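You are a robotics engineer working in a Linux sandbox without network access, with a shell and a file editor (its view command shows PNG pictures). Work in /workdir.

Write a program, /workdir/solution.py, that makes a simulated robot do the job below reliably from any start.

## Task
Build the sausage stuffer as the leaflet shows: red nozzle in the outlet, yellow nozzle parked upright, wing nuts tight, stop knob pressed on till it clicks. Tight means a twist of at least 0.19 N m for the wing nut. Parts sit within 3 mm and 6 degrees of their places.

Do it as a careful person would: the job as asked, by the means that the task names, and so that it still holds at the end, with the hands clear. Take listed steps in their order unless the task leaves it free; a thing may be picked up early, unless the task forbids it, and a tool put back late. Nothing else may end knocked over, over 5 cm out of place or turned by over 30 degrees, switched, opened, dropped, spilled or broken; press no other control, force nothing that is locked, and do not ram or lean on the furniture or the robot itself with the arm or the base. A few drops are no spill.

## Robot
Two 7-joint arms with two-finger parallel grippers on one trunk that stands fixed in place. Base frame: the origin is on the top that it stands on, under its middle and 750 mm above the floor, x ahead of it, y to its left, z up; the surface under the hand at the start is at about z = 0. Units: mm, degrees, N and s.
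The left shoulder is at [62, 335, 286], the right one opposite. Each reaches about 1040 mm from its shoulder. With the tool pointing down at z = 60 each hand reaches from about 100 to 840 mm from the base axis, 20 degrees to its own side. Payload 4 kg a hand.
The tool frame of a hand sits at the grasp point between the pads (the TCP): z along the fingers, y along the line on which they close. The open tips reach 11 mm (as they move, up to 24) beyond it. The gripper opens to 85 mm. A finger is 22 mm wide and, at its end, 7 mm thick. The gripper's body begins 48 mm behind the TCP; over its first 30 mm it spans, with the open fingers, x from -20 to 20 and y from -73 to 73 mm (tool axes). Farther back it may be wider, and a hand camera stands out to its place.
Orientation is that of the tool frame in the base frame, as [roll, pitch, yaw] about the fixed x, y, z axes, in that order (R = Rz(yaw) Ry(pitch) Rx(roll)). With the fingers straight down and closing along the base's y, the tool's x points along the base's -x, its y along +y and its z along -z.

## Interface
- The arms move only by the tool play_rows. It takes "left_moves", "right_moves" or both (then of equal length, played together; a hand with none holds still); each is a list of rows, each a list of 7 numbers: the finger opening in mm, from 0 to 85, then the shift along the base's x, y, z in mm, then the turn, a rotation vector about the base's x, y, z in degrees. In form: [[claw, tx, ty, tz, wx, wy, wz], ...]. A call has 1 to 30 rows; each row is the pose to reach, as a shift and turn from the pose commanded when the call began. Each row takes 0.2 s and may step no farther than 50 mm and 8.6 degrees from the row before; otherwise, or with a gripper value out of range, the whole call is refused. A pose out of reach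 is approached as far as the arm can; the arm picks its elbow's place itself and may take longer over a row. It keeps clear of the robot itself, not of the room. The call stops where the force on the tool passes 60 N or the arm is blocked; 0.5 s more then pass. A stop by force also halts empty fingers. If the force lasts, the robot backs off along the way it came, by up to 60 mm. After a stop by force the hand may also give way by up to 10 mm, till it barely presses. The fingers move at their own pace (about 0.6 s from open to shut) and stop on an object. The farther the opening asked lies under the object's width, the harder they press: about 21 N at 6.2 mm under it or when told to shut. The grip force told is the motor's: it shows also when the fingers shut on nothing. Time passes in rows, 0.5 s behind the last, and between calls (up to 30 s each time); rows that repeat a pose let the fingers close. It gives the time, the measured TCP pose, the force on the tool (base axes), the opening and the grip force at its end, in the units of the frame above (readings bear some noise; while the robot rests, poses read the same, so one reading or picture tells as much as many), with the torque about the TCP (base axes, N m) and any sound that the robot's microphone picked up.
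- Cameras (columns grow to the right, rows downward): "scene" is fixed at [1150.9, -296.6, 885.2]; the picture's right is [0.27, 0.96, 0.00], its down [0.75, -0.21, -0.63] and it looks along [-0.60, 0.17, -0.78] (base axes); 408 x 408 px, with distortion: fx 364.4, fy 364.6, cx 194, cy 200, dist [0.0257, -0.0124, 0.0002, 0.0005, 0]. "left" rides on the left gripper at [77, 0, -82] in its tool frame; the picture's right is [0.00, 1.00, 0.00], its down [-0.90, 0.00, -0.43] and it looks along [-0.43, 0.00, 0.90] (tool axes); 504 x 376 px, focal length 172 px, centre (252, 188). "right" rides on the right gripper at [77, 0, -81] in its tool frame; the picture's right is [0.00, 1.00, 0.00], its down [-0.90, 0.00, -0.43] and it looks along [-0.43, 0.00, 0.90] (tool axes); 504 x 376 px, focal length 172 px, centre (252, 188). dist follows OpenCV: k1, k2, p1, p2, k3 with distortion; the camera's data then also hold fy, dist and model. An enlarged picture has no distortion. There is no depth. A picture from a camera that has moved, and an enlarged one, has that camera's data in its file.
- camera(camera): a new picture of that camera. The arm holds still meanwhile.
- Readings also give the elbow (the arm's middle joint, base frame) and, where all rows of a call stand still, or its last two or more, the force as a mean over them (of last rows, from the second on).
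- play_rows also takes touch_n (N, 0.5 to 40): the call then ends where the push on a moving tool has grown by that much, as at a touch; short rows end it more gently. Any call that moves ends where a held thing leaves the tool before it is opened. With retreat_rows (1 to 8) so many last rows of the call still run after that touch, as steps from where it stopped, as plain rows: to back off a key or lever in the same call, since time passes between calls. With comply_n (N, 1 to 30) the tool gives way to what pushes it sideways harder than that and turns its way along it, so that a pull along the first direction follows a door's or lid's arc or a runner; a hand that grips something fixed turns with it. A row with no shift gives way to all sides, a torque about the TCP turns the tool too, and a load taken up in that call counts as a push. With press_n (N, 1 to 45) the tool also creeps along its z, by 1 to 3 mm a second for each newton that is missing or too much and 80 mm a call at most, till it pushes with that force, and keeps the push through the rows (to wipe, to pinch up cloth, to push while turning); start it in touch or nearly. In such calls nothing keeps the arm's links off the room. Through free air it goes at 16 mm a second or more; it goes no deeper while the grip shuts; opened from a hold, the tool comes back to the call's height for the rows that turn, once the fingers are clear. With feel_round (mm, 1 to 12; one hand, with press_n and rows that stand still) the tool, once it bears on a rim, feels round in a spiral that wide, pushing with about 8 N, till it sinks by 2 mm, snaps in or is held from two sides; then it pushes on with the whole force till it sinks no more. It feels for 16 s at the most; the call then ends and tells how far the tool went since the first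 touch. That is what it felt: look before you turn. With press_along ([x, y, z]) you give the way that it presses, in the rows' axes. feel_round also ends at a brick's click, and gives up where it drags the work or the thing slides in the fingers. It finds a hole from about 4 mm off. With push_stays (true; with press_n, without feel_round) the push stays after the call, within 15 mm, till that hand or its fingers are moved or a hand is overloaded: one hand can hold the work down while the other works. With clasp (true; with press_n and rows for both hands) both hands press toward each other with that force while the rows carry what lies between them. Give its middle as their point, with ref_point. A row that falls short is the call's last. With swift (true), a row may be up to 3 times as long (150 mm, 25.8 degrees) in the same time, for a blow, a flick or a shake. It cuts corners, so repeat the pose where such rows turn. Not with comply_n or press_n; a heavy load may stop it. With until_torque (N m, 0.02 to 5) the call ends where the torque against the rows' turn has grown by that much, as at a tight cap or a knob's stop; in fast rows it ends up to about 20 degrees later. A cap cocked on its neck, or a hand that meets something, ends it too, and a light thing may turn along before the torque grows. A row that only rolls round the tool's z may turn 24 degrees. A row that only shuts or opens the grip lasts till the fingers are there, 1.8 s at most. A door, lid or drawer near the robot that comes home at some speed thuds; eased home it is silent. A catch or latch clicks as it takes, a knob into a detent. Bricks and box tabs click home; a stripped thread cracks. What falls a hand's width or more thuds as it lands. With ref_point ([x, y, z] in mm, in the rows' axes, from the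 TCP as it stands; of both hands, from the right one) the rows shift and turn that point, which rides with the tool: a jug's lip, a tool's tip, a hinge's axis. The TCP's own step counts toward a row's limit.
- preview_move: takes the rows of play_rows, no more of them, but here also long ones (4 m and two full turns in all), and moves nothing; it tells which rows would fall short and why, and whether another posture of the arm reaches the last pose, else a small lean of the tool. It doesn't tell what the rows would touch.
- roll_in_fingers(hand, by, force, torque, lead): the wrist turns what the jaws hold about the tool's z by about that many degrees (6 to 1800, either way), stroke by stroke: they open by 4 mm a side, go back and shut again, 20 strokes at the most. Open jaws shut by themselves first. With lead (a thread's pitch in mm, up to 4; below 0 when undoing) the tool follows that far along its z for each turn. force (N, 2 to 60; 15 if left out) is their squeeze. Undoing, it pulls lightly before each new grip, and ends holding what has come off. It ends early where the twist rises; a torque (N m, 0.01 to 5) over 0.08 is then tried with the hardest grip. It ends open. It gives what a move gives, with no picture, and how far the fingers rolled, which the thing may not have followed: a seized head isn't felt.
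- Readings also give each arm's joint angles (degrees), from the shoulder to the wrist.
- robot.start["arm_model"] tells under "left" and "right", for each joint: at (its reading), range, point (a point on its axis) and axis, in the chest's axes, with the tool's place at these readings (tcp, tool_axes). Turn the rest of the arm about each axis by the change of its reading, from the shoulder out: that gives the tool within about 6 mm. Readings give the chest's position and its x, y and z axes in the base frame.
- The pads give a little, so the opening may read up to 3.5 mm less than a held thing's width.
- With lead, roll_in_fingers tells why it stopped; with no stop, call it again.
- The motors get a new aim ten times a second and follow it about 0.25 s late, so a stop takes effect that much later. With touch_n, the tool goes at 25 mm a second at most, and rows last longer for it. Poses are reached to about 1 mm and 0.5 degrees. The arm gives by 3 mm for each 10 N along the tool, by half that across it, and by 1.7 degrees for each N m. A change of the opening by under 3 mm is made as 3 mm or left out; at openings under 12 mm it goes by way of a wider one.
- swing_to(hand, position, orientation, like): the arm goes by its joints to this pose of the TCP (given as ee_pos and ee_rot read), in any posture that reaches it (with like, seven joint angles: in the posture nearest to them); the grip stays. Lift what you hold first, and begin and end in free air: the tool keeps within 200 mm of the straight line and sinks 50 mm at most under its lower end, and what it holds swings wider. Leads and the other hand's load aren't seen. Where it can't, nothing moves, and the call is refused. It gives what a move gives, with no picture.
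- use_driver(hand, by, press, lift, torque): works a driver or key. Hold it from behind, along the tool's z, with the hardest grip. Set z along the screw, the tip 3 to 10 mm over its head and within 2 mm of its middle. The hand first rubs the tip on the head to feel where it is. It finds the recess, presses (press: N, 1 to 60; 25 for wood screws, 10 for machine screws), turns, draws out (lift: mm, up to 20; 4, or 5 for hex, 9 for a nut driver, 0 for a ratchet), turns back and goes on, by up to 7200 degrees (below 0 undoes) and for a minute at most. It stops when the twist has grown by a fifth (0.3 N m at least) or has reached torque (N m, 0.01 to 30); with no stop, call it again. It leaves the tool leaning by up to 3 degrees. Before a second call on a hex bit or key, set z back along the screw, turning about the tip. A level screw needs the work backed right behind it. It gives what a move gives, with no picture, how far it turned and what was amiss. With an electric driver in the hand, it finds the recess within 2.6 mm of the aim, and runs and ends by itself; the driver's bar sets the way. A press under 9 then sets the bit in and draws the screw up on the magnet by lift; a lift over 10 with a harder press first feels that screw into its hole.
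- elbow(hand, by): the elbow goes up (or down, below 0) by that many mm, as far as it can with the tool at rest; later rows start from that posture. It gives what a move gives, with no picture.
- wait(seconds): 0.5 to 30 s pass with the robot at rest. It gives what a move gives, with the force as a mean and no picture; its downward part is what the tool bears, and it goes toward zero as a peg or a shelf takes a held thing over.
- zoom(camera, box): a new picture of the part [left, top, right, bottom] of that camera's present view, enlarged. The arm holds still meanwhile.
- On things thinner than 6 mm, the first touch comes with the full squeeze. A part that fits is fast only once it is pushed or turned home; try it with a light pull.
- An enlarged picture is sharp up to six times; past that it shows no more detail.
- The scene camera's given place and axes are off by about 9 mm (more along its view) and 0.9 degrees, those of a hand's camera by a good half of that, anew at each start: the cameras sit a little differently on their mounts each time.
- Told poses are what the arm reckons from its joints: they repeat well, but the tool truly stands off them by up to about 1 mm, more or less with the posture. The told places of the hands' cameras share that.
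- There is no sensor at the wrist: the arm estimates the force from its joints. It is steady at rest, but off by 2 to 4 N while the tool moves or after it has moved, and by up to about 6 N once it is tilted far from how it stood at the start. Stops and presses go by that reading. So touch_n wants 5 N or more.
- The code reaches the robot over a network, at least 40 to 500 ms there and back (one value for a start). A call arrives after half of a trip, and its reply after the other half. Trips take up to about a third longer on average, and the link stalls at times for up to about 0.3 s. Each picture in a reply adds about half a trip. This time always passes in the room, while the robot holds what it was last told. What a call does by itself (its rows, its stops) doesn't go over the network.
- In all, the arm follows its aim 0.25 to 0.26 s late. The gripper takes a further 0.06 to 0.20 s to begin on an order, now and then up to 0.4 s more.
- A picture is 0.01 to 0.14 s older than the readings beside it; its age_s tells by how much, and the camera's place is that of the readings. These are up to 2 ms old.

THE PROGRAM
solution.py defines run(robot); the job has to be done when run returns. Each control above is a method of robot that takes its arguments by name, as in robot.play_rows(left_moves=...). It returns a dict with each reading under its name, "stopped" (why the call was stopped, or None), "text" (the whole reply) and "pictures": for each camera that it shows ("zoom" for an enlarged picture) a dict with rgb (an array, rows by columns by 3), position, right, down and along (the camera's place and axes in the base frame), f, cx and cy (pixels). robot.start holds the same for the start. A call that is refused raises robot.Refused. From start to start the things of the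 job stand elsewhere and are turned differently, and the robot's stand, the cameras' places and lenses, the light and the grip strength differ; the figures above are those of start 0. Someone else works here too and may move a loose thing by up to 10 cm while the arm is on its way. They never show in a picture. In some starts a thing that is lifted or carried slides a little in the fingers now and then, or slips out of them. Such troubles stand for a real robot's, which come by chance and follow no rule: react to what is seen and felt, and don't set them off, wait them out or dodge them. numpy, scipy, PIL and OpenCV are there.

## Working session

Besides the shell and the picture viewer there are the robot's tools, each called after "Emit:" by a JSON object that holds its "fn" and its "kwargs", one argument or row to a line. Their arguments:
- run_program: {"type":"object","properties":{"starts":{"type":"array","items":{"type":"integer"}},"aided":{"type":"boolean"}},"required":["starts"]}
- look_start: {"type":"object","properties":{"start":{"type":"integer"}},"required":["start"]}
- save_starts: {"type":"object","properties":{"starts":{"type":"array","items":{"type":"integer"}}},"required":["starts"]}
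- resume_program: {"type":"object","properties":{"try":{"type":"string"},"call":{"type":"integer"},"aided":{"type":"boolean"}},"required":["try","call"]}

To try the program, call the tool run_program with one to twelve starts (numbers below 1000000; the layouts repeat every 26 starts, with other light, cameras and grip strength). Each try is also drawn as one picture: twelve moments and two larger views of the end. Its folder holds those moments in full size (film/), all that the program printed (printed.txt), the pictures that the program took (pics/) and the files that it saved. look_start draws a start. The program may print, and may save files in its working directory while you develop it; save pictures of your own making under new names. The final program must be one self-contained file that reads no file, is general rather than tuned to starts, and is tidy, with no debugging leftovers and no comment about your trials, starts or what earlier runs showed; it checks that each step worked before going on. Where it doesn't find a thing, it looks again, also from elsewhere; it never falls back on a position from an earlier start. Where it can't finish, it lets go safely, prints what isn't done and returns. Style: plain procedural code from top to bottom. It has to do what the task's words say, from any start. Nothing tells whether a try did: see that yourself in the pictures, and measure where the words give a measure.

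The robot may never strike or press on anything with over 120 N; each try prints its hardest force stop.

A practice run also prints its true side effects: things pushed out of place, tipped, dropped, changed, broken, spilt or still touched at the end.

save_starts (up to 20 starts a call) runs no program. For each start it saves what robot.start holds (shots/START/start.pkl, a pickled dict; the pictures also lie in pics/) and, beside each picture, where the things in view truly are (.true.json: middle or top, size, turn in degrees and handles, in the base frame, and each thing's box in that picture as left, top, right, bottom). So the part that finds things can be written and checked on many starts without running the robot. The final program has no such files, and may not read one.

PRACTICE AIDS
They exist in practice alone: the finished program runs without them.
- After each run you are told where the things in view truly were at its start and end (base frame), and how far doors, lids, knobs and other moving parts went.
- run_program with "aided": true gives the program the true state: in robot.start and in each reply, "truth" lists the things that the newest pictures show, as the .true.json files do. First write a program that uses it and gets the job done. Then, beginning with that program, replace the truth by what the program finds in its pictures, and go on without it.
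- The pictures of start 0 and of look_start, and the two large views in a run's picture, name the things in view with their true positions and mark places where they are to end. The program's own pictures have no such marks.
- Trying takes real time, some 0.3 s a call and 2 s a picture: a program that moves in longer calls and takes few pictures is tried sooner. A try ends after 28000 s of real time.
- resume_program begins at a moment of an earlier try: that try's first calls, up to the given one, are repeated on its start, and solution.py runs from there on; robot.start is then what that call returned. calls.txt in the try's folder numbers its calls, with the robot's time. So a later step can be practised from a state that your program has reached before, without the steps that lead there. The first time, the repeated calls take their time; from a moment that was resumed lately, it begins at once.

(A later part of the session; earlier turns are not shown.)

```bash
cd /workdir && cat src/find.py src/arm.py
```

```text
# ---------------------------------------------------------------- finding things

LYING = turn(y=90)
RESTS = {  # the ways in which a thing lies at rest, the usual one first
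    "bed": [np.eye(4)],
    "leaflet": [np.eye(4)],
    "gasket": [np.eye(4)],
    "barrel": [np.eye(4), LYING],
    "piston": [np.eye(4), turn(y=100.5)],
    "head": [np.eye(4), turn(x=150), turn(x=210), turn(y=-160), turn(y=145)],
    "washer": [np.eye(4)],
    "nut": [np.eye(4), turn(x=57), LYING @ turn(z=22), LYING @ turn(z=-22), turn(x=180)],
    "knob": [np.eye(4), LYING, turn(x=180)],
    "crank": [turn(x=90), turn(x=-90)],
    "red nozzle": [LYING, turn(y=94), turn(y=78), np.eye(4)],
    "fork": [np.eye(4), LYING],
    "yellow nozzle": [np.eye(4), turn(y=97), turn(y=78)],
}
HOLDER_HEIGHTS = {"gasket": 8.0, "washer": 8.0, "red nozzle": 5.0}
CLEAR_SHARE = {"head": 0.6, "fork": 0.6, "nut": 0.6, "bed": 0.7}  # of its edges, what a good picture shows; else 0.78
SURE, LIKELY = 0.88, 0.5


def ramp(value, low, high):
    return np.clip((value - low) / (high - low), 0, 1)


def lattice(low, high, step):
    """Points in rows and columns over a rectangle at z = 0."""
    x, y = np.meshgrid(np.arange(low[0], high[0], step), np.arange(low[1], high[1], step))
    return np.dstack([x, y, 0 * x])


def cover(pic, screens, margin):
    """A mask of the pixels that lie on some shapes or within a margin of them."""
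    aim(pic)
    mask = np.zeros(pic["rgb"].shape[:2], np.uint8)
    for shape, T in screens:
        for body in shape:
            pixels, depth = project(pic, apply(T, hull_points(body)))
            if depth.min() > 1:
                cv2.fillConvexPoly(mask, cv2.convexHull(np.clip(pixels, -2e4, 2e4).round().astype(np.int32)), 1)
    return (cv2.distanceTransform(1 - mask, cv2.DIST_L2, 3) <= margin).astype(np.float32)


def unexplained(pic, thing):
    """A mask of the pixels where a thing may show: those that the hands and the other known things leave free."""
    beneath = [] if thing["kind"] == "leaflet" else [WORLD.get("board"), WORLD.get("holders")]
    return 1 - cover(pic, screens_in(pic, [thing] + beneath), 1.5)


def colour_map(pic, colour):
    """How much each pixel looks like a colour, with the board taken as grey."""
    if not pic["colours"]:
        logs = np.log(cv2.GaussianBlur(pic["rgb"].astype(np.float32), (0, 0), 0.9) + 5)
        grey = np.full(3, np.median(logs))
        if "board" in WORLD:
            board, taken = WORLD["board"], cover(pic, screens_in(pic, [WORLD["board"]]), 2)
            pixels = project(pic, apply(board["pose"], lattice(*bounds(board), 7).reshape(-1, 3)))[0]
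            pixels = pixels[inside(pic, pixels) & (sample(taken, pixels) < 0.5)]
            if len(pixels) > 12:
                grey = np.median(sample(logs, pixels), axis=0)
        red, green, blue = np.moveaxis(logs - grey.astype(np.float32), -1, 0)
        a, b, light = red - green, blue - green, (red + green + blue) / 3
        plain = ramp(np.hypot(a, b), 0.3, 0.15)
        pic["colours"] = dict(
            green=ramp(a, -0.06, -0.2) * ramp(b, 0.05, -0.1), red=ramp(a + 0.7 * b, 0.25, 0.45),
            yellow=ramp(b, -0.5, -0.7) * ramp(a, 0.55, 0.4) * ramp(light, -1.0, -0.7),
            brass=ramp(b, -0.33, -0.48) * ramp(a, 0.1, 0.2) * ramp(a, 0.6, 0.48) * ramp(light, -0.1, -0.4),
            black=plain * ramp(light, -0.5, -0.85), white=plain * ramp(light, 0.1, 0.24), grey=plain * ramp(light, -0.9, -0.6))
    return pic["colours"][colour]


@lru_cache(maxsize=None)
def paint(kind):
    """The main colour of a thing, and points of its skin that have it."""
    points, colours = skin(kind, 12 if kind == "leaflet" else 3)
    colour = colours[colours != ""][0]
    points = points[colours == colour]
    return colour, points[::len(points) // 200 + 1]


def colour_contrast(thing, pics):
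    """By how much more a thing's painted skin shows its colour than the rim round it does."""
    colour, points = paint(thing["kind"])
    within, around = [], [0.0]
    for pic in pics:
        eye, T = aim(pic), placed(thing, pic["tools"])
        pixels, depth = project(pic, apply(T, points))
        seen = inside(pic, pixels)
        seen[seen] = ~hidden(apply(T, points[seen]), eye, screens_in(pic, [thing]))
        within += list(sample(colour_map(pic, colour), pixels[seen]))
        gap = max(1.5 * pic["f"] / depth.mean(), 2)
        rim = cover(pic, [(thing["shape"], T)], 5 * gap) - cover(pic, [(thing["shape"], T)], gap)
        around += list(colour_map(pic, colour)[rim * unexplained(pic, thing) > 0][::7])
    return np.sum(within) / max(len(within), 20) - np.mean(around)


def match(thing, pics):
    """How well the pictures' edges bear a thing's pose out; 1 is as well as can be expected."""
    return agreement(thing, pics) / CLEAR_SHARE.get(thing["kind"], 0.78)


def likeness(thing, pics):
    return match(thing, pics) * (0.3 + 0.7 * ramp(colour_contrast(thing, pics), 0, 0.35))


def showing(pics, point, rim=0):
    """The pictures that show a base point, the sharpest first."""
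    for pic in pics:
        aim(pic)
    seen = [pic for pic in pics if inside(pic, project(pic, point)[0], rim)]
    return sorted(seen, key=lambda pic: project(pic, point)[1] / pic["f"])


def beside_board(points):
    """How far base points lie outside the board's outline; below 0 they are over it."""
    if "board" not in WORLD:
        return -np.ones(np.shape(points)[:-1])
    local = apply(inv(WORLD["board"]["pose"]), points)
    return outline_distance(SHAPES["board"][0], np.moveaxis(local, -1, 0)[:2])


def floor_under(point):
    """The height of the board at a point, or of the table beside it."""
    board = WORLD["bed"]["pose"][2, 3] if "bed" in WORLD else BOARD_THICK
    return board - BOARD_THICK * (beside_board(point) > 0)


def resting(kind, R, point, floor):
    """The pose of a thing that lies on the floor, turned by R, with its painted middle over a point."""
    centre = apply(R, paint(kind)[1].mean(0))
    lowest = min(apply(R, hull_points(body))[:, 2].min() for body in SHAPES[kind])
    return shift(point[0] - centre[0], point[1] - centre[1], floor - lowest) @ R


def colour_spots(thing, pics, plane, count):
    """The places over a lattice at which the pictures hold most of a thing's colour; those far off the board count less."""
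    kind = thing["kind"]
    colour, points = paint(kind)
    step = norm(plane[0, 1] - plane[0, 0])
    spread = np.sqrt(np.sort(points.var(0))[1:].mean()) / step
    middles = [apply(resting(kind, R, (0, 0), 0), points.mean(0))[2] for R in RESTS[kind][:2]]
    masks, peaks = [unexplained(pic, thing) for pic in pics], 0
    for height in {round(z / 12) * 12 + lift for z in middles for lift in (-8, 4)}:
        total = weight = 0
        for pic, mask in zip(pics, masks):
            pixels = project(pic, plane + height * Z)[0]
            free = sample(mask, pixels) * inside(pic, pixels)
            total, weight = total + free * sample(colour_map(pic, colour), pixels), weight + free
        share = total / (weight + 0.5)
        peaks = np.maximum(peaks, cv2.GaussianBlur(share, (0, 0), spread) - cv2.GaussianBlur(share, (0, 0), 2.2 * spread))
    if kind != "leaflet":
        peaks = peaks * np.interp(beside_board(plane), [25, 50, 130], [1, 0.4, 0.15])
    spots = []
    while len(spots) < count and peaks.max() > 0.012:
        spots.append(plane[np.unravel_index(np.argmax(peaks), peaks.shape)])
        peaks[norm(plane - spots[-1]) < max(2 * spread * step, 16)] = 0
    return spots


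def poses_at(kind, spot, usual):
    """Sets of poses in which a thing may lie at a spot: in its usual way, or else in all the others."""
    floor = floor_under(spot)
    floors = [floor] + ([floor + HOLDER_HEIGHTS[kind]] if usual and kind in HOLDER_HEIGHTS else [])
    ways = RESTS[kind][:1] if usual else RESTS[kind][1:] + [turn(y=14) @ RESTS[kind][0], turn(x=14) @ RESTS[kind][0]]
    sets = []
    for R, height in product(ways, floors):
        upright = R[2, 2] ** 2 > 0.99
        whole = 1 if upright and kind in ROUND else 180 if upright and kind in ("nut", "fork") else 360
        sets.append([resting(kind, turn(z=yaw) @ R, spot, height) for yaw in range(0, whole, 20 if kind in SMALL else 12)])
    return sets


def try_spot(thing, pics, spot, usual):
    """The best pose of a thing near a spot, after its likeness."""
    reach = 6 + size(thing) / 4
    views = showing(pics, spot, -30)[:3]
    best = 0.0, thing["pose"]
    tries = [scan(thing, views, poses, grid(reach, reach / 7), reach / 7) for poses in poses_at(thing["kind"], spot, usual)]
    for _, thing["pose"] in sorted(tries, key=lambda found: -found[0])[:3] if views else []:
        narrow_down(thing, views, reach / 4, (X, Y), apply(thing["pose"], np.mean(bounds(thing), axis=0)), Z, 10)
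        fit([([thing], [2, 2, 0.7, 1, 1, 4] if usual else [3, 3, 3, 5, 5, 5])], views, (1.2, 0.7, 0.5, 0.3))
        best = max(best, (likeness(thing, views) * (1 if usual else 0.92), thing["pose"]), key=lambda found: found[0])
    return best


def find(kind, pics, plane, not_at=()):
    """Searches pictures for a thing that isn't among the known ones. Gives it with its likeness."""
    thing = new_thing(kind, np.eye(4))
    spots = [spot for spot in colour_spots(thing, pics, plane, 14) if all(norm((spot - other)[:2]) > 20 for other in not_at)]
    best = 0.0, thing["pose"]
    for usual, spot in [(True, spot) for spot in spots] + [(False, spot) for spot in spots[:8]]:
        if best[0] < SURE:
            best = max(best, try_spot(thing, pics, spot, usual), key=lambda found: found[0])
    thing["pose"] = best[1]
    return thing, best[0]


def board_plane(margin=130, step=3):
    low, high = bounds(WORLD["board"])
    return apply(WORLD["board"]["pose"], lattice(low - margin, high + margin, step))


def find_board(pics):
    """The board that the bed stands on."""
    board = new_thing("board", WORLD["bed"]["pose"].copy())
    narrow_down(board, pics, 110, (X, Y), None, Z, 20)
    fit([([board], [5, 5, 0.1, 0.01, 0.01, 1])], pics, (3, 2, 1))
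    return board, match(board, pics)


# ---------------------------------------------------------------- talking to the robot

STATE = {"opening": {"left": 85.0, "right": 85.0}, "aimed": {}, "mount": {}, "active": None, "heard": [],
         "last seen": {}, "not at": {}}
SHOULDERS = {"left": np.array([62.0, 332, 286]), "right": np.array([62.0, -332, 286])}
UPPER_ARM, FOREARM, HAND_LENGTH = 420.8, 314.3, 309.5
TRUNK = [tube(0, 50, 0, 30), tube(0, 22, 0, 900)] + [tube(0, 52, 0, 420, shift(*at[:2])) for at in SHOULDERS.values()]


class Trouble(Exception):
    """A step went wrong; the text says what was seen or felt."""


def ask(name, **arguments):
    try:
        reply = getattr(STATE["robot"], name)(**arguments)
    except STATE["robot"].Refused as refusal:
        raise Trouble(f"{name} was refused: {refusal}")
    if "left_ee_pos" in reply:
        STATE["reading"] = reply
    STATE["heard"] += [line for line in reply["text"].splitlines() if line.startswith("heard")]
    return reply


def tool(hand):
    T = shift(*STATE["reading"][hand + "_ee_pos"])
    T[:3, :3] = Rotation.from_euler("xyz", STATE["reading"][hand + "_ee_rot"], degrees=True).as_matrix()
    return T


def tools():
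    return {hand: tool(hand) for hand in HANDS}


def width(hand):
    return STATE["reading"][hand + "_width"]


def force(hand):
    return np.array(STATE["reading"][hand + "_wrist_force"])


def load(hand):
    return next((thing for thing in WORLD.values() if thing["hand"] == hand), None)


def as_picture(camera, shot):
    told = shift(*shot["position"])
    u, _, v = np.linalg.svd(np.column_stack([shot["right"], shot["down"], shot["along"]]))
    told[:3, :3] = u @ v
    return dict(camera=camera, rgb=np.asarray(shot["rgb"]), told=told, pose=told @ CAMERAS[camera]["pose"], f=shot["f"],
                centre=np.array([shot["cx"], shot["cy"]]) - 0.5, tools=tools(),
                widths={hand: width(hand) for hand in HANDS}, blurred={}, edges={}, colours={})


def look(hand, point, radius):
    """An enlarged picture, by a hand's camera, of what lies within radius of a base point."""
    mount, f, centre, size = STATE["mount"][hand]
    local = apply(inv(tool(hand) @ mount @ CAMERAS[hand]["pose"]), point)
    depth = max(local[2], 30)
    half = np.clip(radius * f / depth * np.hypot(1, norm(local[:2]) / depth), size[1] / 12, size[1] / 2) * size / size[1]
    middle = np.clip(local[:2] / depth * f + centre, half, size - half)
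    frame = [int(round(value)) for value in np.r_[middle - half, middle + half]]
    return as_picture(hand, ask("zoom", camera=hand, box=frame)["pictures"]["zoom"])


def aimed(hand):
    """The pose that the hand is told to hold, from which rows are counted."""
    return STATE["aimed"].setdefault(hand, tool(hand))


def play(hand, poses, opening=None, **options):
    """Plays tool poses as rows. Tells whether all of them were played."""
    if opening is not None:
        STATE["opening"][hand] = float(np.clip(opening, 0, 85))
    for first in range(0, len(poses), 30):
        chunk, now = poses[first:first + 30], aimed(hand)
        rows = [[float(value) for value in (STATE["opening"][hand], *(T - now)[:3, 3], *rotvec(T @ inv(now)))] for T in chunk]
        reply = ask("play_rows", **{hand + "_moves": rows}, **options)
        whole = not reply["stopped"] and "out of reach" not in reply["text"]
        STATE["aimed"][hand] = chunk[-1] if whole and "press_n" not in options else tool(hand)
        if not whole:
            return False
    return True


def trust_reading(hand):
    """In free air the hand is where it is told to be, but for a scatter that is averaged out."""
    far = norm((tool(hand) - aimed(hand))[:3, 3]) > 1.4
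    STATE["aimed"][hand] = straight(aimed(hand), tool(hand))(0.8 if far else 0.3)


def set_fingers(hand, opening):
    play(hand, [aimed(hand)] * 2, opening)


# ---------------------------------------------------------------- where an arm can go

def pointing_down(camera_side):
    """Tool axes with the fingers straight down and the camera toward the heading camera_side."""
    return turn(z=camera_side) @ turn(x=180)


def arm_joints(hand, T):
    """Elbow and wrist for a tool pose, with the elbow up, and the arm's stretch."""
    wrist = T[:3, 3] - HAND_LENGTH * T[:3, 2]
    way = wrist - SHOULDERS[hand]
    stretch = norm(way)
    along = np.clip((UPPER_ARM ** 2 + stretch ** 2 - FOREARM ** 2) / (2 * stretch), 0, UPPER_ARM)
    up = unit(Z - way * way[2] / stretch ** 2)
    return SHOULDERS[hand] + way / stretch * along + up * np.sqrt(UPPER_ARM ** 2 - along ** 2), wrist, stretch


def strain(hand, T):
    """How near a tool pose takes the arm to its limits: 0 is easy, over 1 is out of reach."""
    elbow, wrist, stretch = arm_joints(hand, T)
    bend = angle_between(wrist - elbow, T[:3, 2])
    hinge = np.cross(wrist - elbow, T[:3, 2])
    roll = abs(heading([-T[:3, 1] @ hinge, T[:3, 0] @ hinge]))
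    sideways = abs(heading(wrist - SHOULDERS[hand]))
    return max(0, (stretch - 660) / 66, (360 - stretch) / 90, (260 - norm((wrist - SHOULDERS[hand])[:2])) / 90,
               (bend - 90) / 22, (30 - bend) / 20, (roll - 110) / 50, (sideways - 90) / 25)


def clearances(hand, poses, opening, skip=(), carried=None):
    """How far the hand, its forearm and what it carries stay from each thing, at these tool poses."""
    points = hand_points(round(opening))
    if carried:
        points = np.vstack([points, np.insert(apply(carried["pose"], skin(carried["kind"], 6)[0]), 3, 0, axis=1)])
    cloud = [np.column_stack([apply(T, points[:, :3]), points[:, 3]]) for T in poses]
    cloud += [np.insert(np.linspace(*arm_joints(hand, T)[:2], 8), 3, 65, axis=1) for T in poses]
    cloud = np.concatenate(cloud)
    places, room = cloud[:, :3], cloud[:, 3]
    reach = room + 25
    found = [(places[:, 2] - room).min(), 25.0]
    low = places[:, 2] - reach < 280
    near = (norm(places[:, :2] - [40, 0]) < 450) & (places[:, 0] - reach < 115)
    if near.any():
        found[1] = (distance(TRUNK, places[near]) - room[near]).min()
    places, room, reach = places[low], room[low], reach[low]
    for thing in WORLD.values():
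        if not thing["hand"] and not any(thing is other for other in skip):
            ends = corners(thing["shape"], thing["pose"])
            near = places[:, 2] - reach < ends[:, 2].max()
            near[near] = (np.abs(places[near, :2] - (ends.max(0) + ends.min(0))[:2] / 2) - reach[near, None]
                          < np.ptp(ends, axis=0)[:2] / 2).all(1)
            if near.any():
                found.append((distance(thing["shape"], apply(inv(thing["pose"]), places[near])) - room[near]).min())
    return np.minimum(found, 25)


# ---------------------------------------------------------------- paths

def straight(A, B):
    """The straight way from one pose to another, as a function of the share gone."""
    spin = rotvec(B @ inv(A))
    return lambda s: shift(*(B - A)[:3, 3] * s) @ about(A[:3, 3], turn(*spin * s)) @ A


def swung(hand, A, B):
    """A way from one pose to another that keeps off the shoulder and doesn't wind the wrist past its stop."""
    def split(T):
        lean = tip_onto(-Z, T[:3, 2])
        side = heading(arm_joints(hand, T)[1] - SHOULDERS[hand])
        return np.r_[T[:3, 3], rotvec(lean), side + wrap(heading((inv(lean) @ T)[:3, 0]) - side)]

    def join(s):
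        state = a + (b - a) * s
        outward = (state[:3] - SHOULDERS[hand]) * [1, 1, 0]
        place = state[:3] + unit(outward) * max(least - norm(outward), 0)
        return shift(*place) @ turn(*state[3:6]) @ pointing_down(state[6])

    a, b = split(A), split(B)
    least = min(300, *(norm((T[:3, 3] - SHOULDERS[hand])[:2]) for T in (A, B)))
    return join


def extent(way):
    """Length in mm and turn in degrees of a way."""
    poses = [way(s) for s in np.linspace(0, 1, 7)]
    steps = [(norm((B - A)[:3, 3]), norm(rotvec(B @ inv(A)))) for A, B in zip(poses, poses[1:])]
    return np.max(steps, axis=0) * 6


def spaced(way, step, spin=7.5):
    count = max(1, int(np.ceil((extent(way) / [step, spin]).max())))
    return [way(k / count) for k in range(1, count + 1)]


def eased(way, step=44):
    """Rows along a way that start and end gently."""
    need = (extent(way) / [step, 7.4]).max()
    if need < 0.005:
        return []
    for count in range(1, 200):
        speeds = np.minimum(np.minimum(np.arange(1, count + 1), np.arange(count, 0, -1)) / 3, 1)
        if speeds.sum() >= need:
            return [way(s) for s in np.cumsum(speeds) / speeds.sum()]


def raised(hand, T, height):
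    """The pose over T at least at that height, moved toward or off the shoulder till the arm reaches it."""
    T = shift(z=max(height - T[2, 3], 0)) @ T
    inward = unit((SHOULDERS[hand] - arm_joints(hand, T)[1]) * [1, 1, 0])
    pulls = (shift(*inward * k * way) @ T for k in range(0, 300, 10) for way in (1, -1))
    return next((pose for pose in pulls if strain(hand, pose) < 0.9), T)


def route(hand, goal):
    """The lowest clear way to a tool pose: up, across and down."""
    start, carried = aimed(hand), load(hand)
    opening = width(hand) if carried else STATE["opening"][hand]

    def clear(poses):
        return clearances(hand, poses, opening, carried=carried).min()

    need_up, need_down = (min(clear([T]) - 1.5, 6) for T in (start, goal))
    best = (-1e9, None)
    low = min(start[2, 3], goal[2, 3])
    for height in np.arange(low, 520, 25):
        A = raised(hand, start, height) if height > start[2, 3] else start
        B = raised(hand, goal, height) if height > goal[2, 3] else goal
        ways = straight(start, A), swung(hand, A, B), straight(B, goal)
        up, across, down = (spaced(way, 18, 10) for way in ways)
        if max(strain(hand, T) for T in up + across + down) > max(1.05, strain(hand, start)):
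            continue
        need = 20 if norm((B - A)[:3, 3]) > 40 or extent(ways[1])[1] > 20 else min(need_up, need_down)
        spare = clear(across[::4]) - need
        if spare > -19:
            spare = min(clear(across) - need, 3 * (clear(up) - need_up), 3 * (clear(down) - need_down))
        if spare >= 0:
            return ways
        if spare > best[0]:
            best = spare, ways
    if best[0] < -14:
        raise Trouble(f"the {hand} hand has no clear way")
    return best[1]


def parked(hand):
    side = 1 if hand == "left" else -1
    return shift(320, 450 * side, 410) @ pointing_down(20 * side)


def unwind(hand):
    """Lifts a hand and swings the arm into its plain posture, elbow up, at its parking place."""
    glide(hand, raised(hand, aimed(hand), 400), 40)
    T = parked(hand)
    ask("swing_to", hand=hand, position=T[:3, 3].tolist(), like=[0, 10, 0, 90, 0, 80, 0],
        orientation=Rotation.from_matrix(T[:3, :3]).as_euler("xyz", degrees=True).tolist())
    STATE["aimed"][hand] = tool(hand)


def park(hand):
    STATE["active"] = hand
    travel(hand, parked(hand))
    STATE["active"] = None


def travel(hand, goal):
    """Takes a hand through free air to a pose; the other hand is parked first."""
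    if STATE["active"] not in (None, hand):
        park(STATE["active"])
    STATE["active"] = hand
    for _ in range(3):
        legs = [eased(way, 34 if load(hand) else 44) for way in route(hand, goal)]
        whole = sum(legs, [])
        for rows in [whole] if len(whole) < 30 else legs:
            if rows and not play(hand, rows + rows[-1:]):
                break
        if STATE["reading"]["stopped"]:
            raise Trouble(f"the {hand} hand was stopped on its way: {STATE['reading']['stopped']}")
        trust_reading(hand)
        if norm((tool(hand) - goal)[:3, 3]) < 4 and norm(rotvec(tool(hand) @ inv(goal))) < 2:
            return
    raise Trouble(f"the {hand} hand fell short of its aim")


def glide(hand, goal, step=25):
    """A short straight move through free air."""
    if play(hand, eased(straight(aimed(hand), goal), step) + [goal]):
        trust_reading(hand)


def creep(hand, goal, step, push):
    """A slow straight move that ends early where the push on the tool grows by push newtons. Tells whether it arrived."""
    for _ in range(4):
        before = tool(hand)
        if play(hand, spaced(straight(aimed(hand), goal), step, 3), touch_n=push):
            return True
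        if norm((tool(hand) - before)[:3, 3]) < 0.6:
            break
    return False
```

```bash
cd /workdir && cat src/grip.py src/scene.py src/dbg.py
```

```text
# ---------------------------------------------------------------- choosing grips

SPINS = [turn(z=angle) for angle in range(0, 360, 15)]
HALF_TURNS = [np.eye(4), turn(z=180)]
LEANS = (0, 15, 30, 45, 60)
BOTH_WAYS = (0, 15, -15, 30, -30, 45, -45)


def grips(point, approach, closing, span, bite, tilts=(0,), spare=14, cost=0.0):
    """Grips that pinch span mm at a point of a part, the tips going bite mm past it, tilted about the closing line."""
    frame = shift(*point)
    frame[:3, :3] = np.column_stack([np.cross(closing, approach), closing, approach])
    return [dict(pose=frame @ turn(y=tilt) @ shift(z=bite - tip_reach(span)) @ flip, span=span,
                 opening=min(span + spare, 85), cost=cost + abs(tilt) / 25)
            for tilt in tilts for flip in HALF_TURNS]


GRIPS = {  # those with which a part can go to its place
    "gasket": grips((0, 40, 3), -Z, Y, 6, 2.4, (0,), 18),
    "barrel": grips((0, 0, 105), -Z, Y, 80, 10, LEANS),
    "piston": grips((0, 0, 170), -Z, Y, 11.8, 13, LEANS, 22),
    "head": grips((0, 0, 40), -Z, Y, 42, 12, BOTH_WAYS),
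    "washer": grips((0, 0, 2), -Z, Y, 23, 4.5) + grips((0, 0, 2), -Z, Y, 23, 1.6, cost=3),
    "nut": grips((0, 0, 6), -Z, X, 18, 4.5),
    "knob": grips((0, 0, 12), -Z, Y, 26, 4, LEANS),
    "crank": [grip for roll in (0, 12, -12, 180, 168, 192) for grip in grips(
        (0, 0, 10), apply(turn(z=roll), Y), apply(turn(z=roll), X), 26, 5.5, (0, 15, -15, 30, -30), 12, (roll % 180 > 0) / 3)],
    "red nozzle": grips((0, 0, 62), -X, Y, 20.4, 7, BOTH_WAYS),
    "fork": grips((0, 0, 60), -Z, Y, 26, 9, BOTH_WAYS),
    "yellow nozzle": grips((0, 0, 102), -Z, Y, 13, 12, LEANS, 20),
}
SPARE_GRIPS = {  # further ones, to fetch a part nearer or to stand it up
    "gasket": grips((0, 40, 3), -Z, Y, 6, -1, (15, -15, 30, -30), 18),
    "barrel": grips((0, 0, 70), -Z, Y, 80, 8, (45, 60, 90)) + grips((0, 39, 110), -Z, Y, 2.4, 12, BOTH_WAYS, 22, 1),
    "piston": grips((0, 0, 80), -Z, Y, 11.8, 9, (45, 60, 75, 100), 22),
    "head": [],
    "washer": grips((0, 0, 2), -Z, Y, 23, 0, (15, 30)),
    "nut": grips((0, 0, 7), -Z, X, 18, 3, (15, -15, 30, -30, 45, -45, 60, -60))
    + [grip for roll in (22, -22) for grip in grips((0, 0, 12.5), -Z, apply(turn(z=roll), Y), 36.7, 3.5, (45, -45), 12, 1)
       + grips((0, 0, 15), -Z, apply(turn(z=roll), Y), 36.7, 8.3, (90, -90), 12, 1)],
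    "knob": grips((0, 0, 12), -Z, Y, 26, 4, (90, 135)),
    "crank": [grip for side in (Y, -Y) for grip in grips((50, 0, 26), side, Z, 5.5, 5, BOTH_WAYS, 16, 1)],
    "red nozzle": [],
    "fork": grips((0, 0, 35), -Z, Y, 48, 1.5, (90, -90)),
    "yellow nozzle": grips((0, 0, 72), -Z, Y, 13, 5, (45, 60, 75, 97), 20),
}


def symmetries(kind):
    return SPINS if kind in ROUND else HALF_TURNS if kind in ("nut", "fork") else [np.eye(4)]


def middle(thing):
    return apply(placed(thing, tools()), np.mean(bounds(thing), axis=0))


def spun_like(T, side):
    """The pose T, spun about its own z till its x comes as near as it can to the direction side."""
    return T @ turn(z=heading(side @ T[:3, :2]))


def pose_cost(hand, poses, opening, skip=()):
    """How unwelcome a set of tool poses is: for strain, lean and things nearby. None where they can't be taken."""
    lean = angle_between(poses[0][:3, 2], -Z)
    worst = max(strain(hand, T) for T in poses) if lean < 66 else 2
    if worst > 1:
        return None
    room = clearances(hand, poses, opening, skip)
    if room.min() < 0:
        return None
    return 2 * worst ** 2 + (lean / 35) ** 2 + 2 * np.exp(-room / 5).sum()


def best_of(options):
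    return min((option for option in options if option[0] is not None), key=lambda option: option[0], default=None)


def best_pick(hand, thing, grip):
    """The cost of taking a thing with a grip, and the thing's pose (spun by its symmetry) that it is best taken at."""
    base = spun_like(thing["pose"], Z) if thing["kind"] in ROUND else thing["pose"]
    poses = [base @ spin for spin in symmetries(thing["kind"])]
    return best_of((pose_cost(hand, [T @ grip["pose"] @ shift(z=back) for back in (0, -20, -45)], grip["opening"]), T)
                   for T in poses)


def best_put(hand, thing, grip, goals, back):
    """The cost of setting a thing down with a grip, coming from back, and the best of the (cost, pose) goals for that."""
    costs = [pose_cost(hand, [shift(*back * s) @ T @ grip["pose"] for s in (0, 0.5, 1)], grip["span"] + 8, [thing])
             for _, T in goals]
    return best_of((cost + extra, T) for cost, (extra, T) in zip(costs, goals) if cost is not None)


def choose(thing, allowed, goals, back):
    """The hand, grip and pick pose with which a thing is best taken to one of the goals; None if there is none."""
    best = None
    for grip, hand in product(sorted(allowed, key=lambda grip: grip["cost"]), HANDS):
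        cost = grip["cost"] + (0.3 if STATE["active"] not in (None, hand) else 0)
        if best and cost > best["cost"] - 0.5:
            continue
        pick = best_pick(hand, thing, grip)
        put = pick and best_put(hand, thing, grip, goals, back)
        if put and (not best or cost + pick[0] + put[0] < best["cost"]):
            best = dict(cost=cost + pick[0] + put[0], hand=hand, grip=grip, pick=pick[1])
    return best


def free_spots(thing):
    """Up to three places on the board where a thing can be set down, within easy reach of both hands."""
    radius = min(size(thing), 60)
    places = board_plane(-radius, 25).reshape(-1, 3)
    room = np.min([distance(other["shape"], apply(inv(other["pose"]), places + height * Z)) for height in (8, 70)
                   for other in WORLD.values() if other is not thing and other["kind"] != "board"], axis=0) - radius
    reach = np.max([abs(norm((places - SHOULDERS[hand])[:, :2]) - 480) for hand in HANDS], axis=0)
    cost = np.where(room > 12, reach / 60 + 6 * np.exp(-room / 25), np.inf)
    spots = []
    while len(spots) < 3 and np.isfinite(cost.min()):
        spots.append(places[np.argmin(cost)])
        cost[norm(places - spots[-1]) < 90] = np.inf
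    return spots


def resting_goals(thing, R):
    """Goals that have a thing at rest on a free spot, turned by R and then to any side."""
    kind = thing["kind"]
    return [(k / 4, resting(kind, spin @ R, spot, floor_under(spot)))
            for k, spot in enumerate(free_spots(thing)) for spin in SPINS[::2]]


# ---------------------------------------------------------------- getting to know the scene

PARTS = ("head", "barrel", "piston", "crank", "red nozzle", "yellow nozzle", "gasket", "fork",
         "washer 1", "washer 2", "knob", "nut 1", "nut 2")


def kind_of(name):
    return name.rstrip(" 12")


def wake(robot):
    STATE["robot"], STATE["reading"] = robot, robot.start
    for hand in HANDS:
        CAMERAS[hand] = dict(shape=[], pose=np.eye(4))
        pic = as_picture(hand, robot.start["pictures"][hand])
        STATE["mount"][hand] = inv(tool(hand)) @ pic["told"], pic["f"], pic["centre"], np.array(pic["rgb"].shape[1::-1])
    for hand in HANDS:
        unwind(hand)


def over(hand, point, height, side):
    """A tool pose whose camera, on the side given as a heading, looks down on a point from about that height."""
    return raised(hand, shift(*point) @ pointing_down(side) @ shift(0.1 * height - 77, 0, 82 - height), 0)


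def nearer_hand(point):
    return min(HANDS, key=lambda hand: norm((point - SHOULDERS[hand])[:2]) - 100 * (hand == STATE["active"]))


def view_pads(hand):
    pics = [look(hand, apply(tool(hand), [0, side * (width(hand) / 2 + 4), -6]), 30) for side in (-1, 1)]
    return pics, calibrate_on_pads(hand, pics)


def find_bed(hand):
    plane = lattice((120, -650), (950, 650), 6) + BOARD_THICK * Z
    for point in ((450, 0, 0), (450, 280, 0), (400, -180, 0), (620, 100, 0)):
        travel(hand, over(hand, point, 500, -20))
        bed, sure = find("bed", [look(hand, point, 320)], plane)
        if sure > LIKELY:
            WORLD["bed"] = dict(bed, seat=np.eye(4))
            return
    raise Trouble("the stuffer's bed was not found")


def calibrate(hand, pad_pics, pads):
    """Sets a hand's camera right by its own pads and by the bed seen from two sides."""
    bed, pics = WORLD["bed"], []
    centre = apply(bed["pose"], [15, 0, 60])
    for side in (-35, 35):
        travel(hand, raised(hand, shift(*bed["pose"][:3, 3]) @ pointing_down(heading(centre - SHOULDERS[hand]) + side), 345))
        pics.append(look(hand, centre, 120))
    narrow_down(bed, pics, 16, (X, Y), None, Z, 8)
    fit([([bed], [5, 5, 2, 0.05, 0.05, 2]), ([CAMERAS[hand]], [1, 1, 1, 0.5, 0.5, 0.5]), ([pads], [0.05] * 6)],
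        pad_pics + pics, (3, 2, 1, 0.5, 0.25, 0.15))
    bed["pose"] = shift(*bed["pose"][:3, 3]) @ turn(z=heading(bed["pose"][:3, 0]))
    note(hand, 'cam', p6(CAMERAS[hand]['pose']), 'bed', p6(bed['pose']), match(bed, pics), match(pads, pad_pics))  # dev
    if match(bed, pics) < LIKELY:
        raise Trouble(f"the {hand} camera does not show the bed where it was found")


def survey(hand, stops, twist=0):
    """Close and wide pictures from above of the board and its surroundings, taken at stops along its length."""
    frame, close, wide = WORLD.get("board", WORLD["bed"])["pose"], [], []
    side = min((wrap(heading(way * frame[:3, 1])) for way in (-1, 1)), key=abs)
    for along in stops:
        travel(hand, over(hand, apply(frame, [along, -45, 0]), 470, side + twist))
        close += [look(hand, apply(frame, [along, across, 0]), 155) for across in (-150, 60)]
        wide.append(look(hand, frame[:3, 3], 2000))
    return close, wide


def find_parts(pics, least):
    """Adds to the known things those missing parts that the pictures show."""
    for name in PARTS:
        if name not in WORLD:
            thing, sure = find(kind_of(name), pics, board_plane(), STATE["not at"].get(kind_of(name), []))
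            note('found', name, sure, inbed(thing['pose']))  # dev
            if sure > least:
                WORLD[name] = thing


def explore():
    """Sets both cameras right and finds the bed, the board, the leaflet and the parts."""
    close, wide, stops = [], [], {-360, -180, 0, 180, 360}
    for hand in HANDS:
        travel(hand, over(hand, (450, 0, 0), 500, -20 if hand == "left" else 20))
        pads = view_pads(hand)
        if "bed" not in WORLD:
            find_bed(hand)
        calibrate(hand, *pads)
        mine = [along for along in stops if nearer_hand(apply(WORLD["bed"]["pose"], [along, 0, 0])) == hand or hand == "right"]
        stops -= set(mine)
        more = survey(hand, sorted(mine, key=abs))
        close, wide = close + more[0], wide + more[1]
    board, sure = find_board(wide)
    if sure < LIKELY:
        raise Trouble("the board was not found")
    WORLD["board"], WORLD["holders"] = board, new_thing("holders", board["pose"])
    leaflet, sure = find("leaflet", wide, board_plane(400, 10))
    note('leaflet', sure, inbed(leaflet['pose']))  # dev
    if sure > LIKELY:
        WORLD["leaflet"] = leaflet
    find_parts(close, LIKELY)
    for pic in close: shot(pic, [WORLD[n] for n in PARTS if n in WORLD], 'survey')  # dev


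def search(name):
    """Looks for a part round where it was last seen, and then all over the board, from ever other sides."""
    last = STATE["last seen"].pop(name, None)
    pics = []
    for twist in (-30, 30) if last is not None else ():
        point, hand = last * [1, 1, 0], nearer_hand(last)
        travel(hand, over(hand, point, 440, heading(point - SHOULDERS[hand]) + twist))
        pics += [look(hand, point, 170)]
    if pics:
        find_parts(pics, 0.62)
        for pic in pics: shot(pic, [WORLD[n] for n in PARTS if n in WORLD], 'search')  # dev
    for twist, stops in ((0, (-360, -180, 0, 180, 360)), (55, (-430, -270, -90, 90, 270, 430)), (-55, (-400, -200, 0, 200, 400))):
        if name not in WORLD:
            shares = {hand: [along for along in stops if nearer_hand(apply(WORLD["board"]["pose"], [along, 0, 0])) == hand]
                      for hand in HANDS}
            pics = [pic for hand in HANDS for pic in survey(hand, shares[hand], twist)[0]]
            find_parts(pics, LIKELY if twist >= 0 else 0.4)
    if name not in WORLD:
        raise Trouble("it is nowhere to be seen")


def forget(name):
    STATE["last seen"][name] = middle(WORLD[name])
    del WORLD[name]


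# ---------------------------------------------------------------- close looks

def best_fit(thing, pics, options):
    """Keeps that of some (bonus, pose) options which the pictures bear out best. Gives its match."""
    scored = []
    for bonus, thing["pose"] in options:
        scored.append((match(thing, pics) + bonus, bonus, thing["pose"]))
    score, bonus, thing["pose"] = max(scored, key=lambda option: option[0])
    return score - bonus


def at_rest(thing, eye):
    """The poses, seen alike from the eye, in which a thing lies on the floor or its holder."""
    kind, T = thing["kind"], thing["pose"]
    centre, up, usual = middle(thing), T[2, :3], RESTS[kind][0][2, :3]
    if kind in ROUND:
        usual = apply(turn(z=heading(up) - heading(usual)), usual)
    if angle_between(up, usual) < 6 and kind != "fork":
        T = about(centre, tip_onto(T[:3, :3] @ usual, Z)) @ T
    lowest = min(apply(T, hull_points(body))[:, 2].min() for body in thing["shape"])
    ray = (eye - centre) / (eye - centre)[2]
    floors = {floor_under(centre), floor_under(centre) + HOLDER_HEIGHTS.get(kind, 0)}
    return [shift(*ray * (floor - lowest)) @ T for floor in floors if abs(floor - lowest) < 14]


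def settle(thing, pics, reach):
    """Fits a thing that lies about to close pictures of it. Gives the match."""
    options = []
    for bonus, thing["pose"] in [(0.0, thing["pose"])] + [(0.05, T) for T in at_rest(thing, aim(pics[0]))]:
        narrow_down(thing, pics, reach, (X, Y), middle(thing), Z, reach)
        fit([([thing], [1.5, 1.5, 0.5, 0.6, 0.6, 3])], pics, (0.6, 0.35, 0.2))
        options.append((bonus, thing["pose"]))
    if best_fit(thing, pics, options) < 1:
        fit([([thing], [3, 3, 3, 8, 8, 8])], pics, (1.5, 1, 0.7, 0.5, 0.3, 0.2))
        options.append((-0.08, thing["pose"]))
    return best_fit(thing, pics, options)


def settle_held(thing, pics):
    """Fits the pose of a thing in the fingers, where it may have slid or swung. Gives the match."""
    start, sigma = thing["pose"], [0.6, 0.4, 0.6, 0.8, 1.5, 0.8]
    fit([([thing], sigma)], pics, (0.8, 0.5, 0.3, 0.2))
    options = [(0.06, thing["pose"])]
    for reach, swing in ((4, 5), (14, 25)):
        if best_fit(thing, pics, options) < (1.05 if reach < 5 else 0.8):
            thing["pose"] = start
            narrow_down(thing, pics, reach, (X, Z), 12 * Z, Y, swing)
            fit([([thing], np.multiply(sigma, 3))], pics, (0.5, 0.3, 0.2, 0.2))
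            options.append((0.0, thing["pose"]))
    return best_fit(thing, pics, options)


def assembly():
    return [WORLD["bed"]] + [thing for thing in WORLD.values() if "seat" in thing and thing["kind"] != "bed"]


def follow_bed():
    for thing in assembly():
        thing["pose"] = WORLD["bed"]["pose"] @ thing["seat"]


def check_bed(hand):
    """Fits the bed, with all that is on it, to a new picture; where it has moved, it is searched for."""
    bed = WORLD["bed"]
    follow_bed()
    start, centre = bed["pose"], apply(bed["pose"], [15, 0, 90])
    pics = [look(hand, centre, 130)]
    fit([(assembly(), [1.2, 1.2, 0.6, 0.01, 0.01, 0.6])], pics, (1.5, 0.8, 0.4, 0.25))
    if match(bed, pics) < 0.6:
        options = [(0.05, bed["pose"])]
        pics.append(look(hand, centre, 260))
        for reach, swing in ((10, 8), (110, 35)):
            whole = new_thing("bed", start, shape=bed["shape"])
            others = {name: WORLD.pop(name) for name in list(WORLD) if "seat" in WORLD[name]}
            narrow_down(whole, pics, reach, (X, Y), None, Z, swing)
            WORLD.update(others)
            bed["pose"] = whole["pose"]
            follow_bed()
            fit([(assembly(), [1.2, 1.2, 0.6, 0.01, 0.01, 0.6])], pics, (0.8, 0.4, 0.25))
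            options.append((0.0, bed["pose"]))
        best_fit(bed, pics, options)
        follow_bed()
    note('bed', p6(inv(start) @ bed['pose']), match(bed, pics))  # dev
    if match(bed, pics) < 0.6: shot(pics[0], assembly(), 'bed')  # dev
    if match(bed, pics) < 0.3:
        bed["pose"] = start
        follow_bed()
        raise Trouble("the bed does not show where it stood")


# ---- development only
import pickle, base64, time, traceback, zlib
LOG = []; DBG = dict(calls=0, n=0, t=time.process_time())
np.set_printoptions(precision=2, suppress=True, linewidth=200)
_ask = ask
def ask(name, **kw):
    DBG['calls'] += 1
    r = _ask(name, **kw)
    LOG.append((name, kw, {k: v for k, v in r.items() if k != 'truth'}))
    if 'truth' in r and r['truth']: DBG['truth'] = r['truth']
    extra = [l for l in r['text'].split('\n') if not any(l.startswith(p) for p in ('clock', 'left_', 'right_', 'chest', 'left joints', 'right joints', 'truth'))]
    if name not in ('zoom', 'camera') and extra: note(name, ' | '.join(extra)[:400])
    return r
def note(*a):
    line = '[%d %.0fs] ' % (DBG['calls'], STATE['reading']['clock']) + ' '.join(('%.2f' % x) if isinstance(x, float) else str(x) for x in a)
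    open('notes.txt', 'a').write(line + '\n')
def p6(T): return np.r_[T[:3, 3], rotvec(T)]
def shot(pic, things, label=''):
    aim(pic)
    im = np.clip(pic['rgb'] * (110 / max(np.median(pic['rgb']), 55)), 0, 255).astype(np.uint8).copy()
    for t in things:
        for p in visible_edges(pic, t['shape'], placed(t, pic['tools']), [] if t['kind'] == 'pads' else screens_in(pic, [t]))[1]:
            cv2.circle(im, tuple((p * 16).astype(int)), 11, (255, 0, 255), -1, cv2.LINE_AA, 4)
    cv2.putText(im, '%d %s' % (DBG['calls'], label), (4, 14), 0, 0.5, (255, 255, 0), 1, cv2.LINE_AA)
    cv2.imwrite('o_%04d_%d.jpg' % (DBG['calls'], DBG['n'] % 10), im[..., ::-1], [1, 88]); DBG['n'] += 1
def checkpoint(label):
    w = {n: {k: v for k, v in t.items() if k != 'shape'} for n, t in WORLD.items()}
    pickle.dump((w, CAMERAS, {k: v for k, v in STATE.items() if k not in ('robot', 'reading')}, DBG['calls']), open('cp_%s.pkl' % label.replace(' ', '_'), 'wb'))
    note('checkpoint', label, 'cpu %.0f' % (time.process_time() - DBG['t']))
def restore(robot, blobs):
    if 'left_ee_pos' not in robot.start: first = robot.wait(seconds=0.5)
    else: first = robot.start
    blob = blobs[min(blobs, key=lambda t: abs(t - first['clock']))]
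    w, cams, st, calls = pickle.loads(zlib.decompress(base64.b64decode(blob)))
    for n, t in w.items(): WORLD[n] = dict(t, shape=SHAPES[t['kind']])
    CAMERAS.update(cams); STATE.update(st); STATE['robot'] = robot; STATE['reading'] = first; DBG['calls'] = calls + (first is not robot.start)
def dump(): pickle.dump(LOG, open('log.pkl', 'wb'))
KIND={'barrel gasket':'gasket','stuffer barrel':'barrel','stuffer piston':'piston','gear head':'head','thick washer':'washer','stuffer crank':'crank','wide nozzle':'red nozzle','thin nozzle':'yellow nozzle','nozzle fork':'fork','wing nut':'nut','stop knob':'knob','stuffer bed':'bed','sausage stuffer leaflet':'leaflet','stuffer board':'board'}
def truepose(t):
    k=KIND[t['name']]; R=turn(z=t['yaw']); c=corners(SHAPES[k],np.eye(4))
    if k=='red nozzle': R=turn(z=135)@turn(y=90)
    if k=='crank': R=turn(z=135)@turn(y=-90)@turn(z=90)
    return shift(*t['centre'])@R@shift(*-(c.min(0)+c.max(0))/2)
def seed(things):
    n={}
    for t in things:
        k=KIND[t['name']]; n[k]=n.get(k,0)+1
        WORLD[k+(' %d'%n[k] if k in('nut','washer') else '')]=new_thing(k,truepose(t))
    B=WORLD['bed']['pose']; B[2,3]=12
    WORLD['board']['pose']=B.copy(); WORLD['holders']=new_thing('holders',B.copy())
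```

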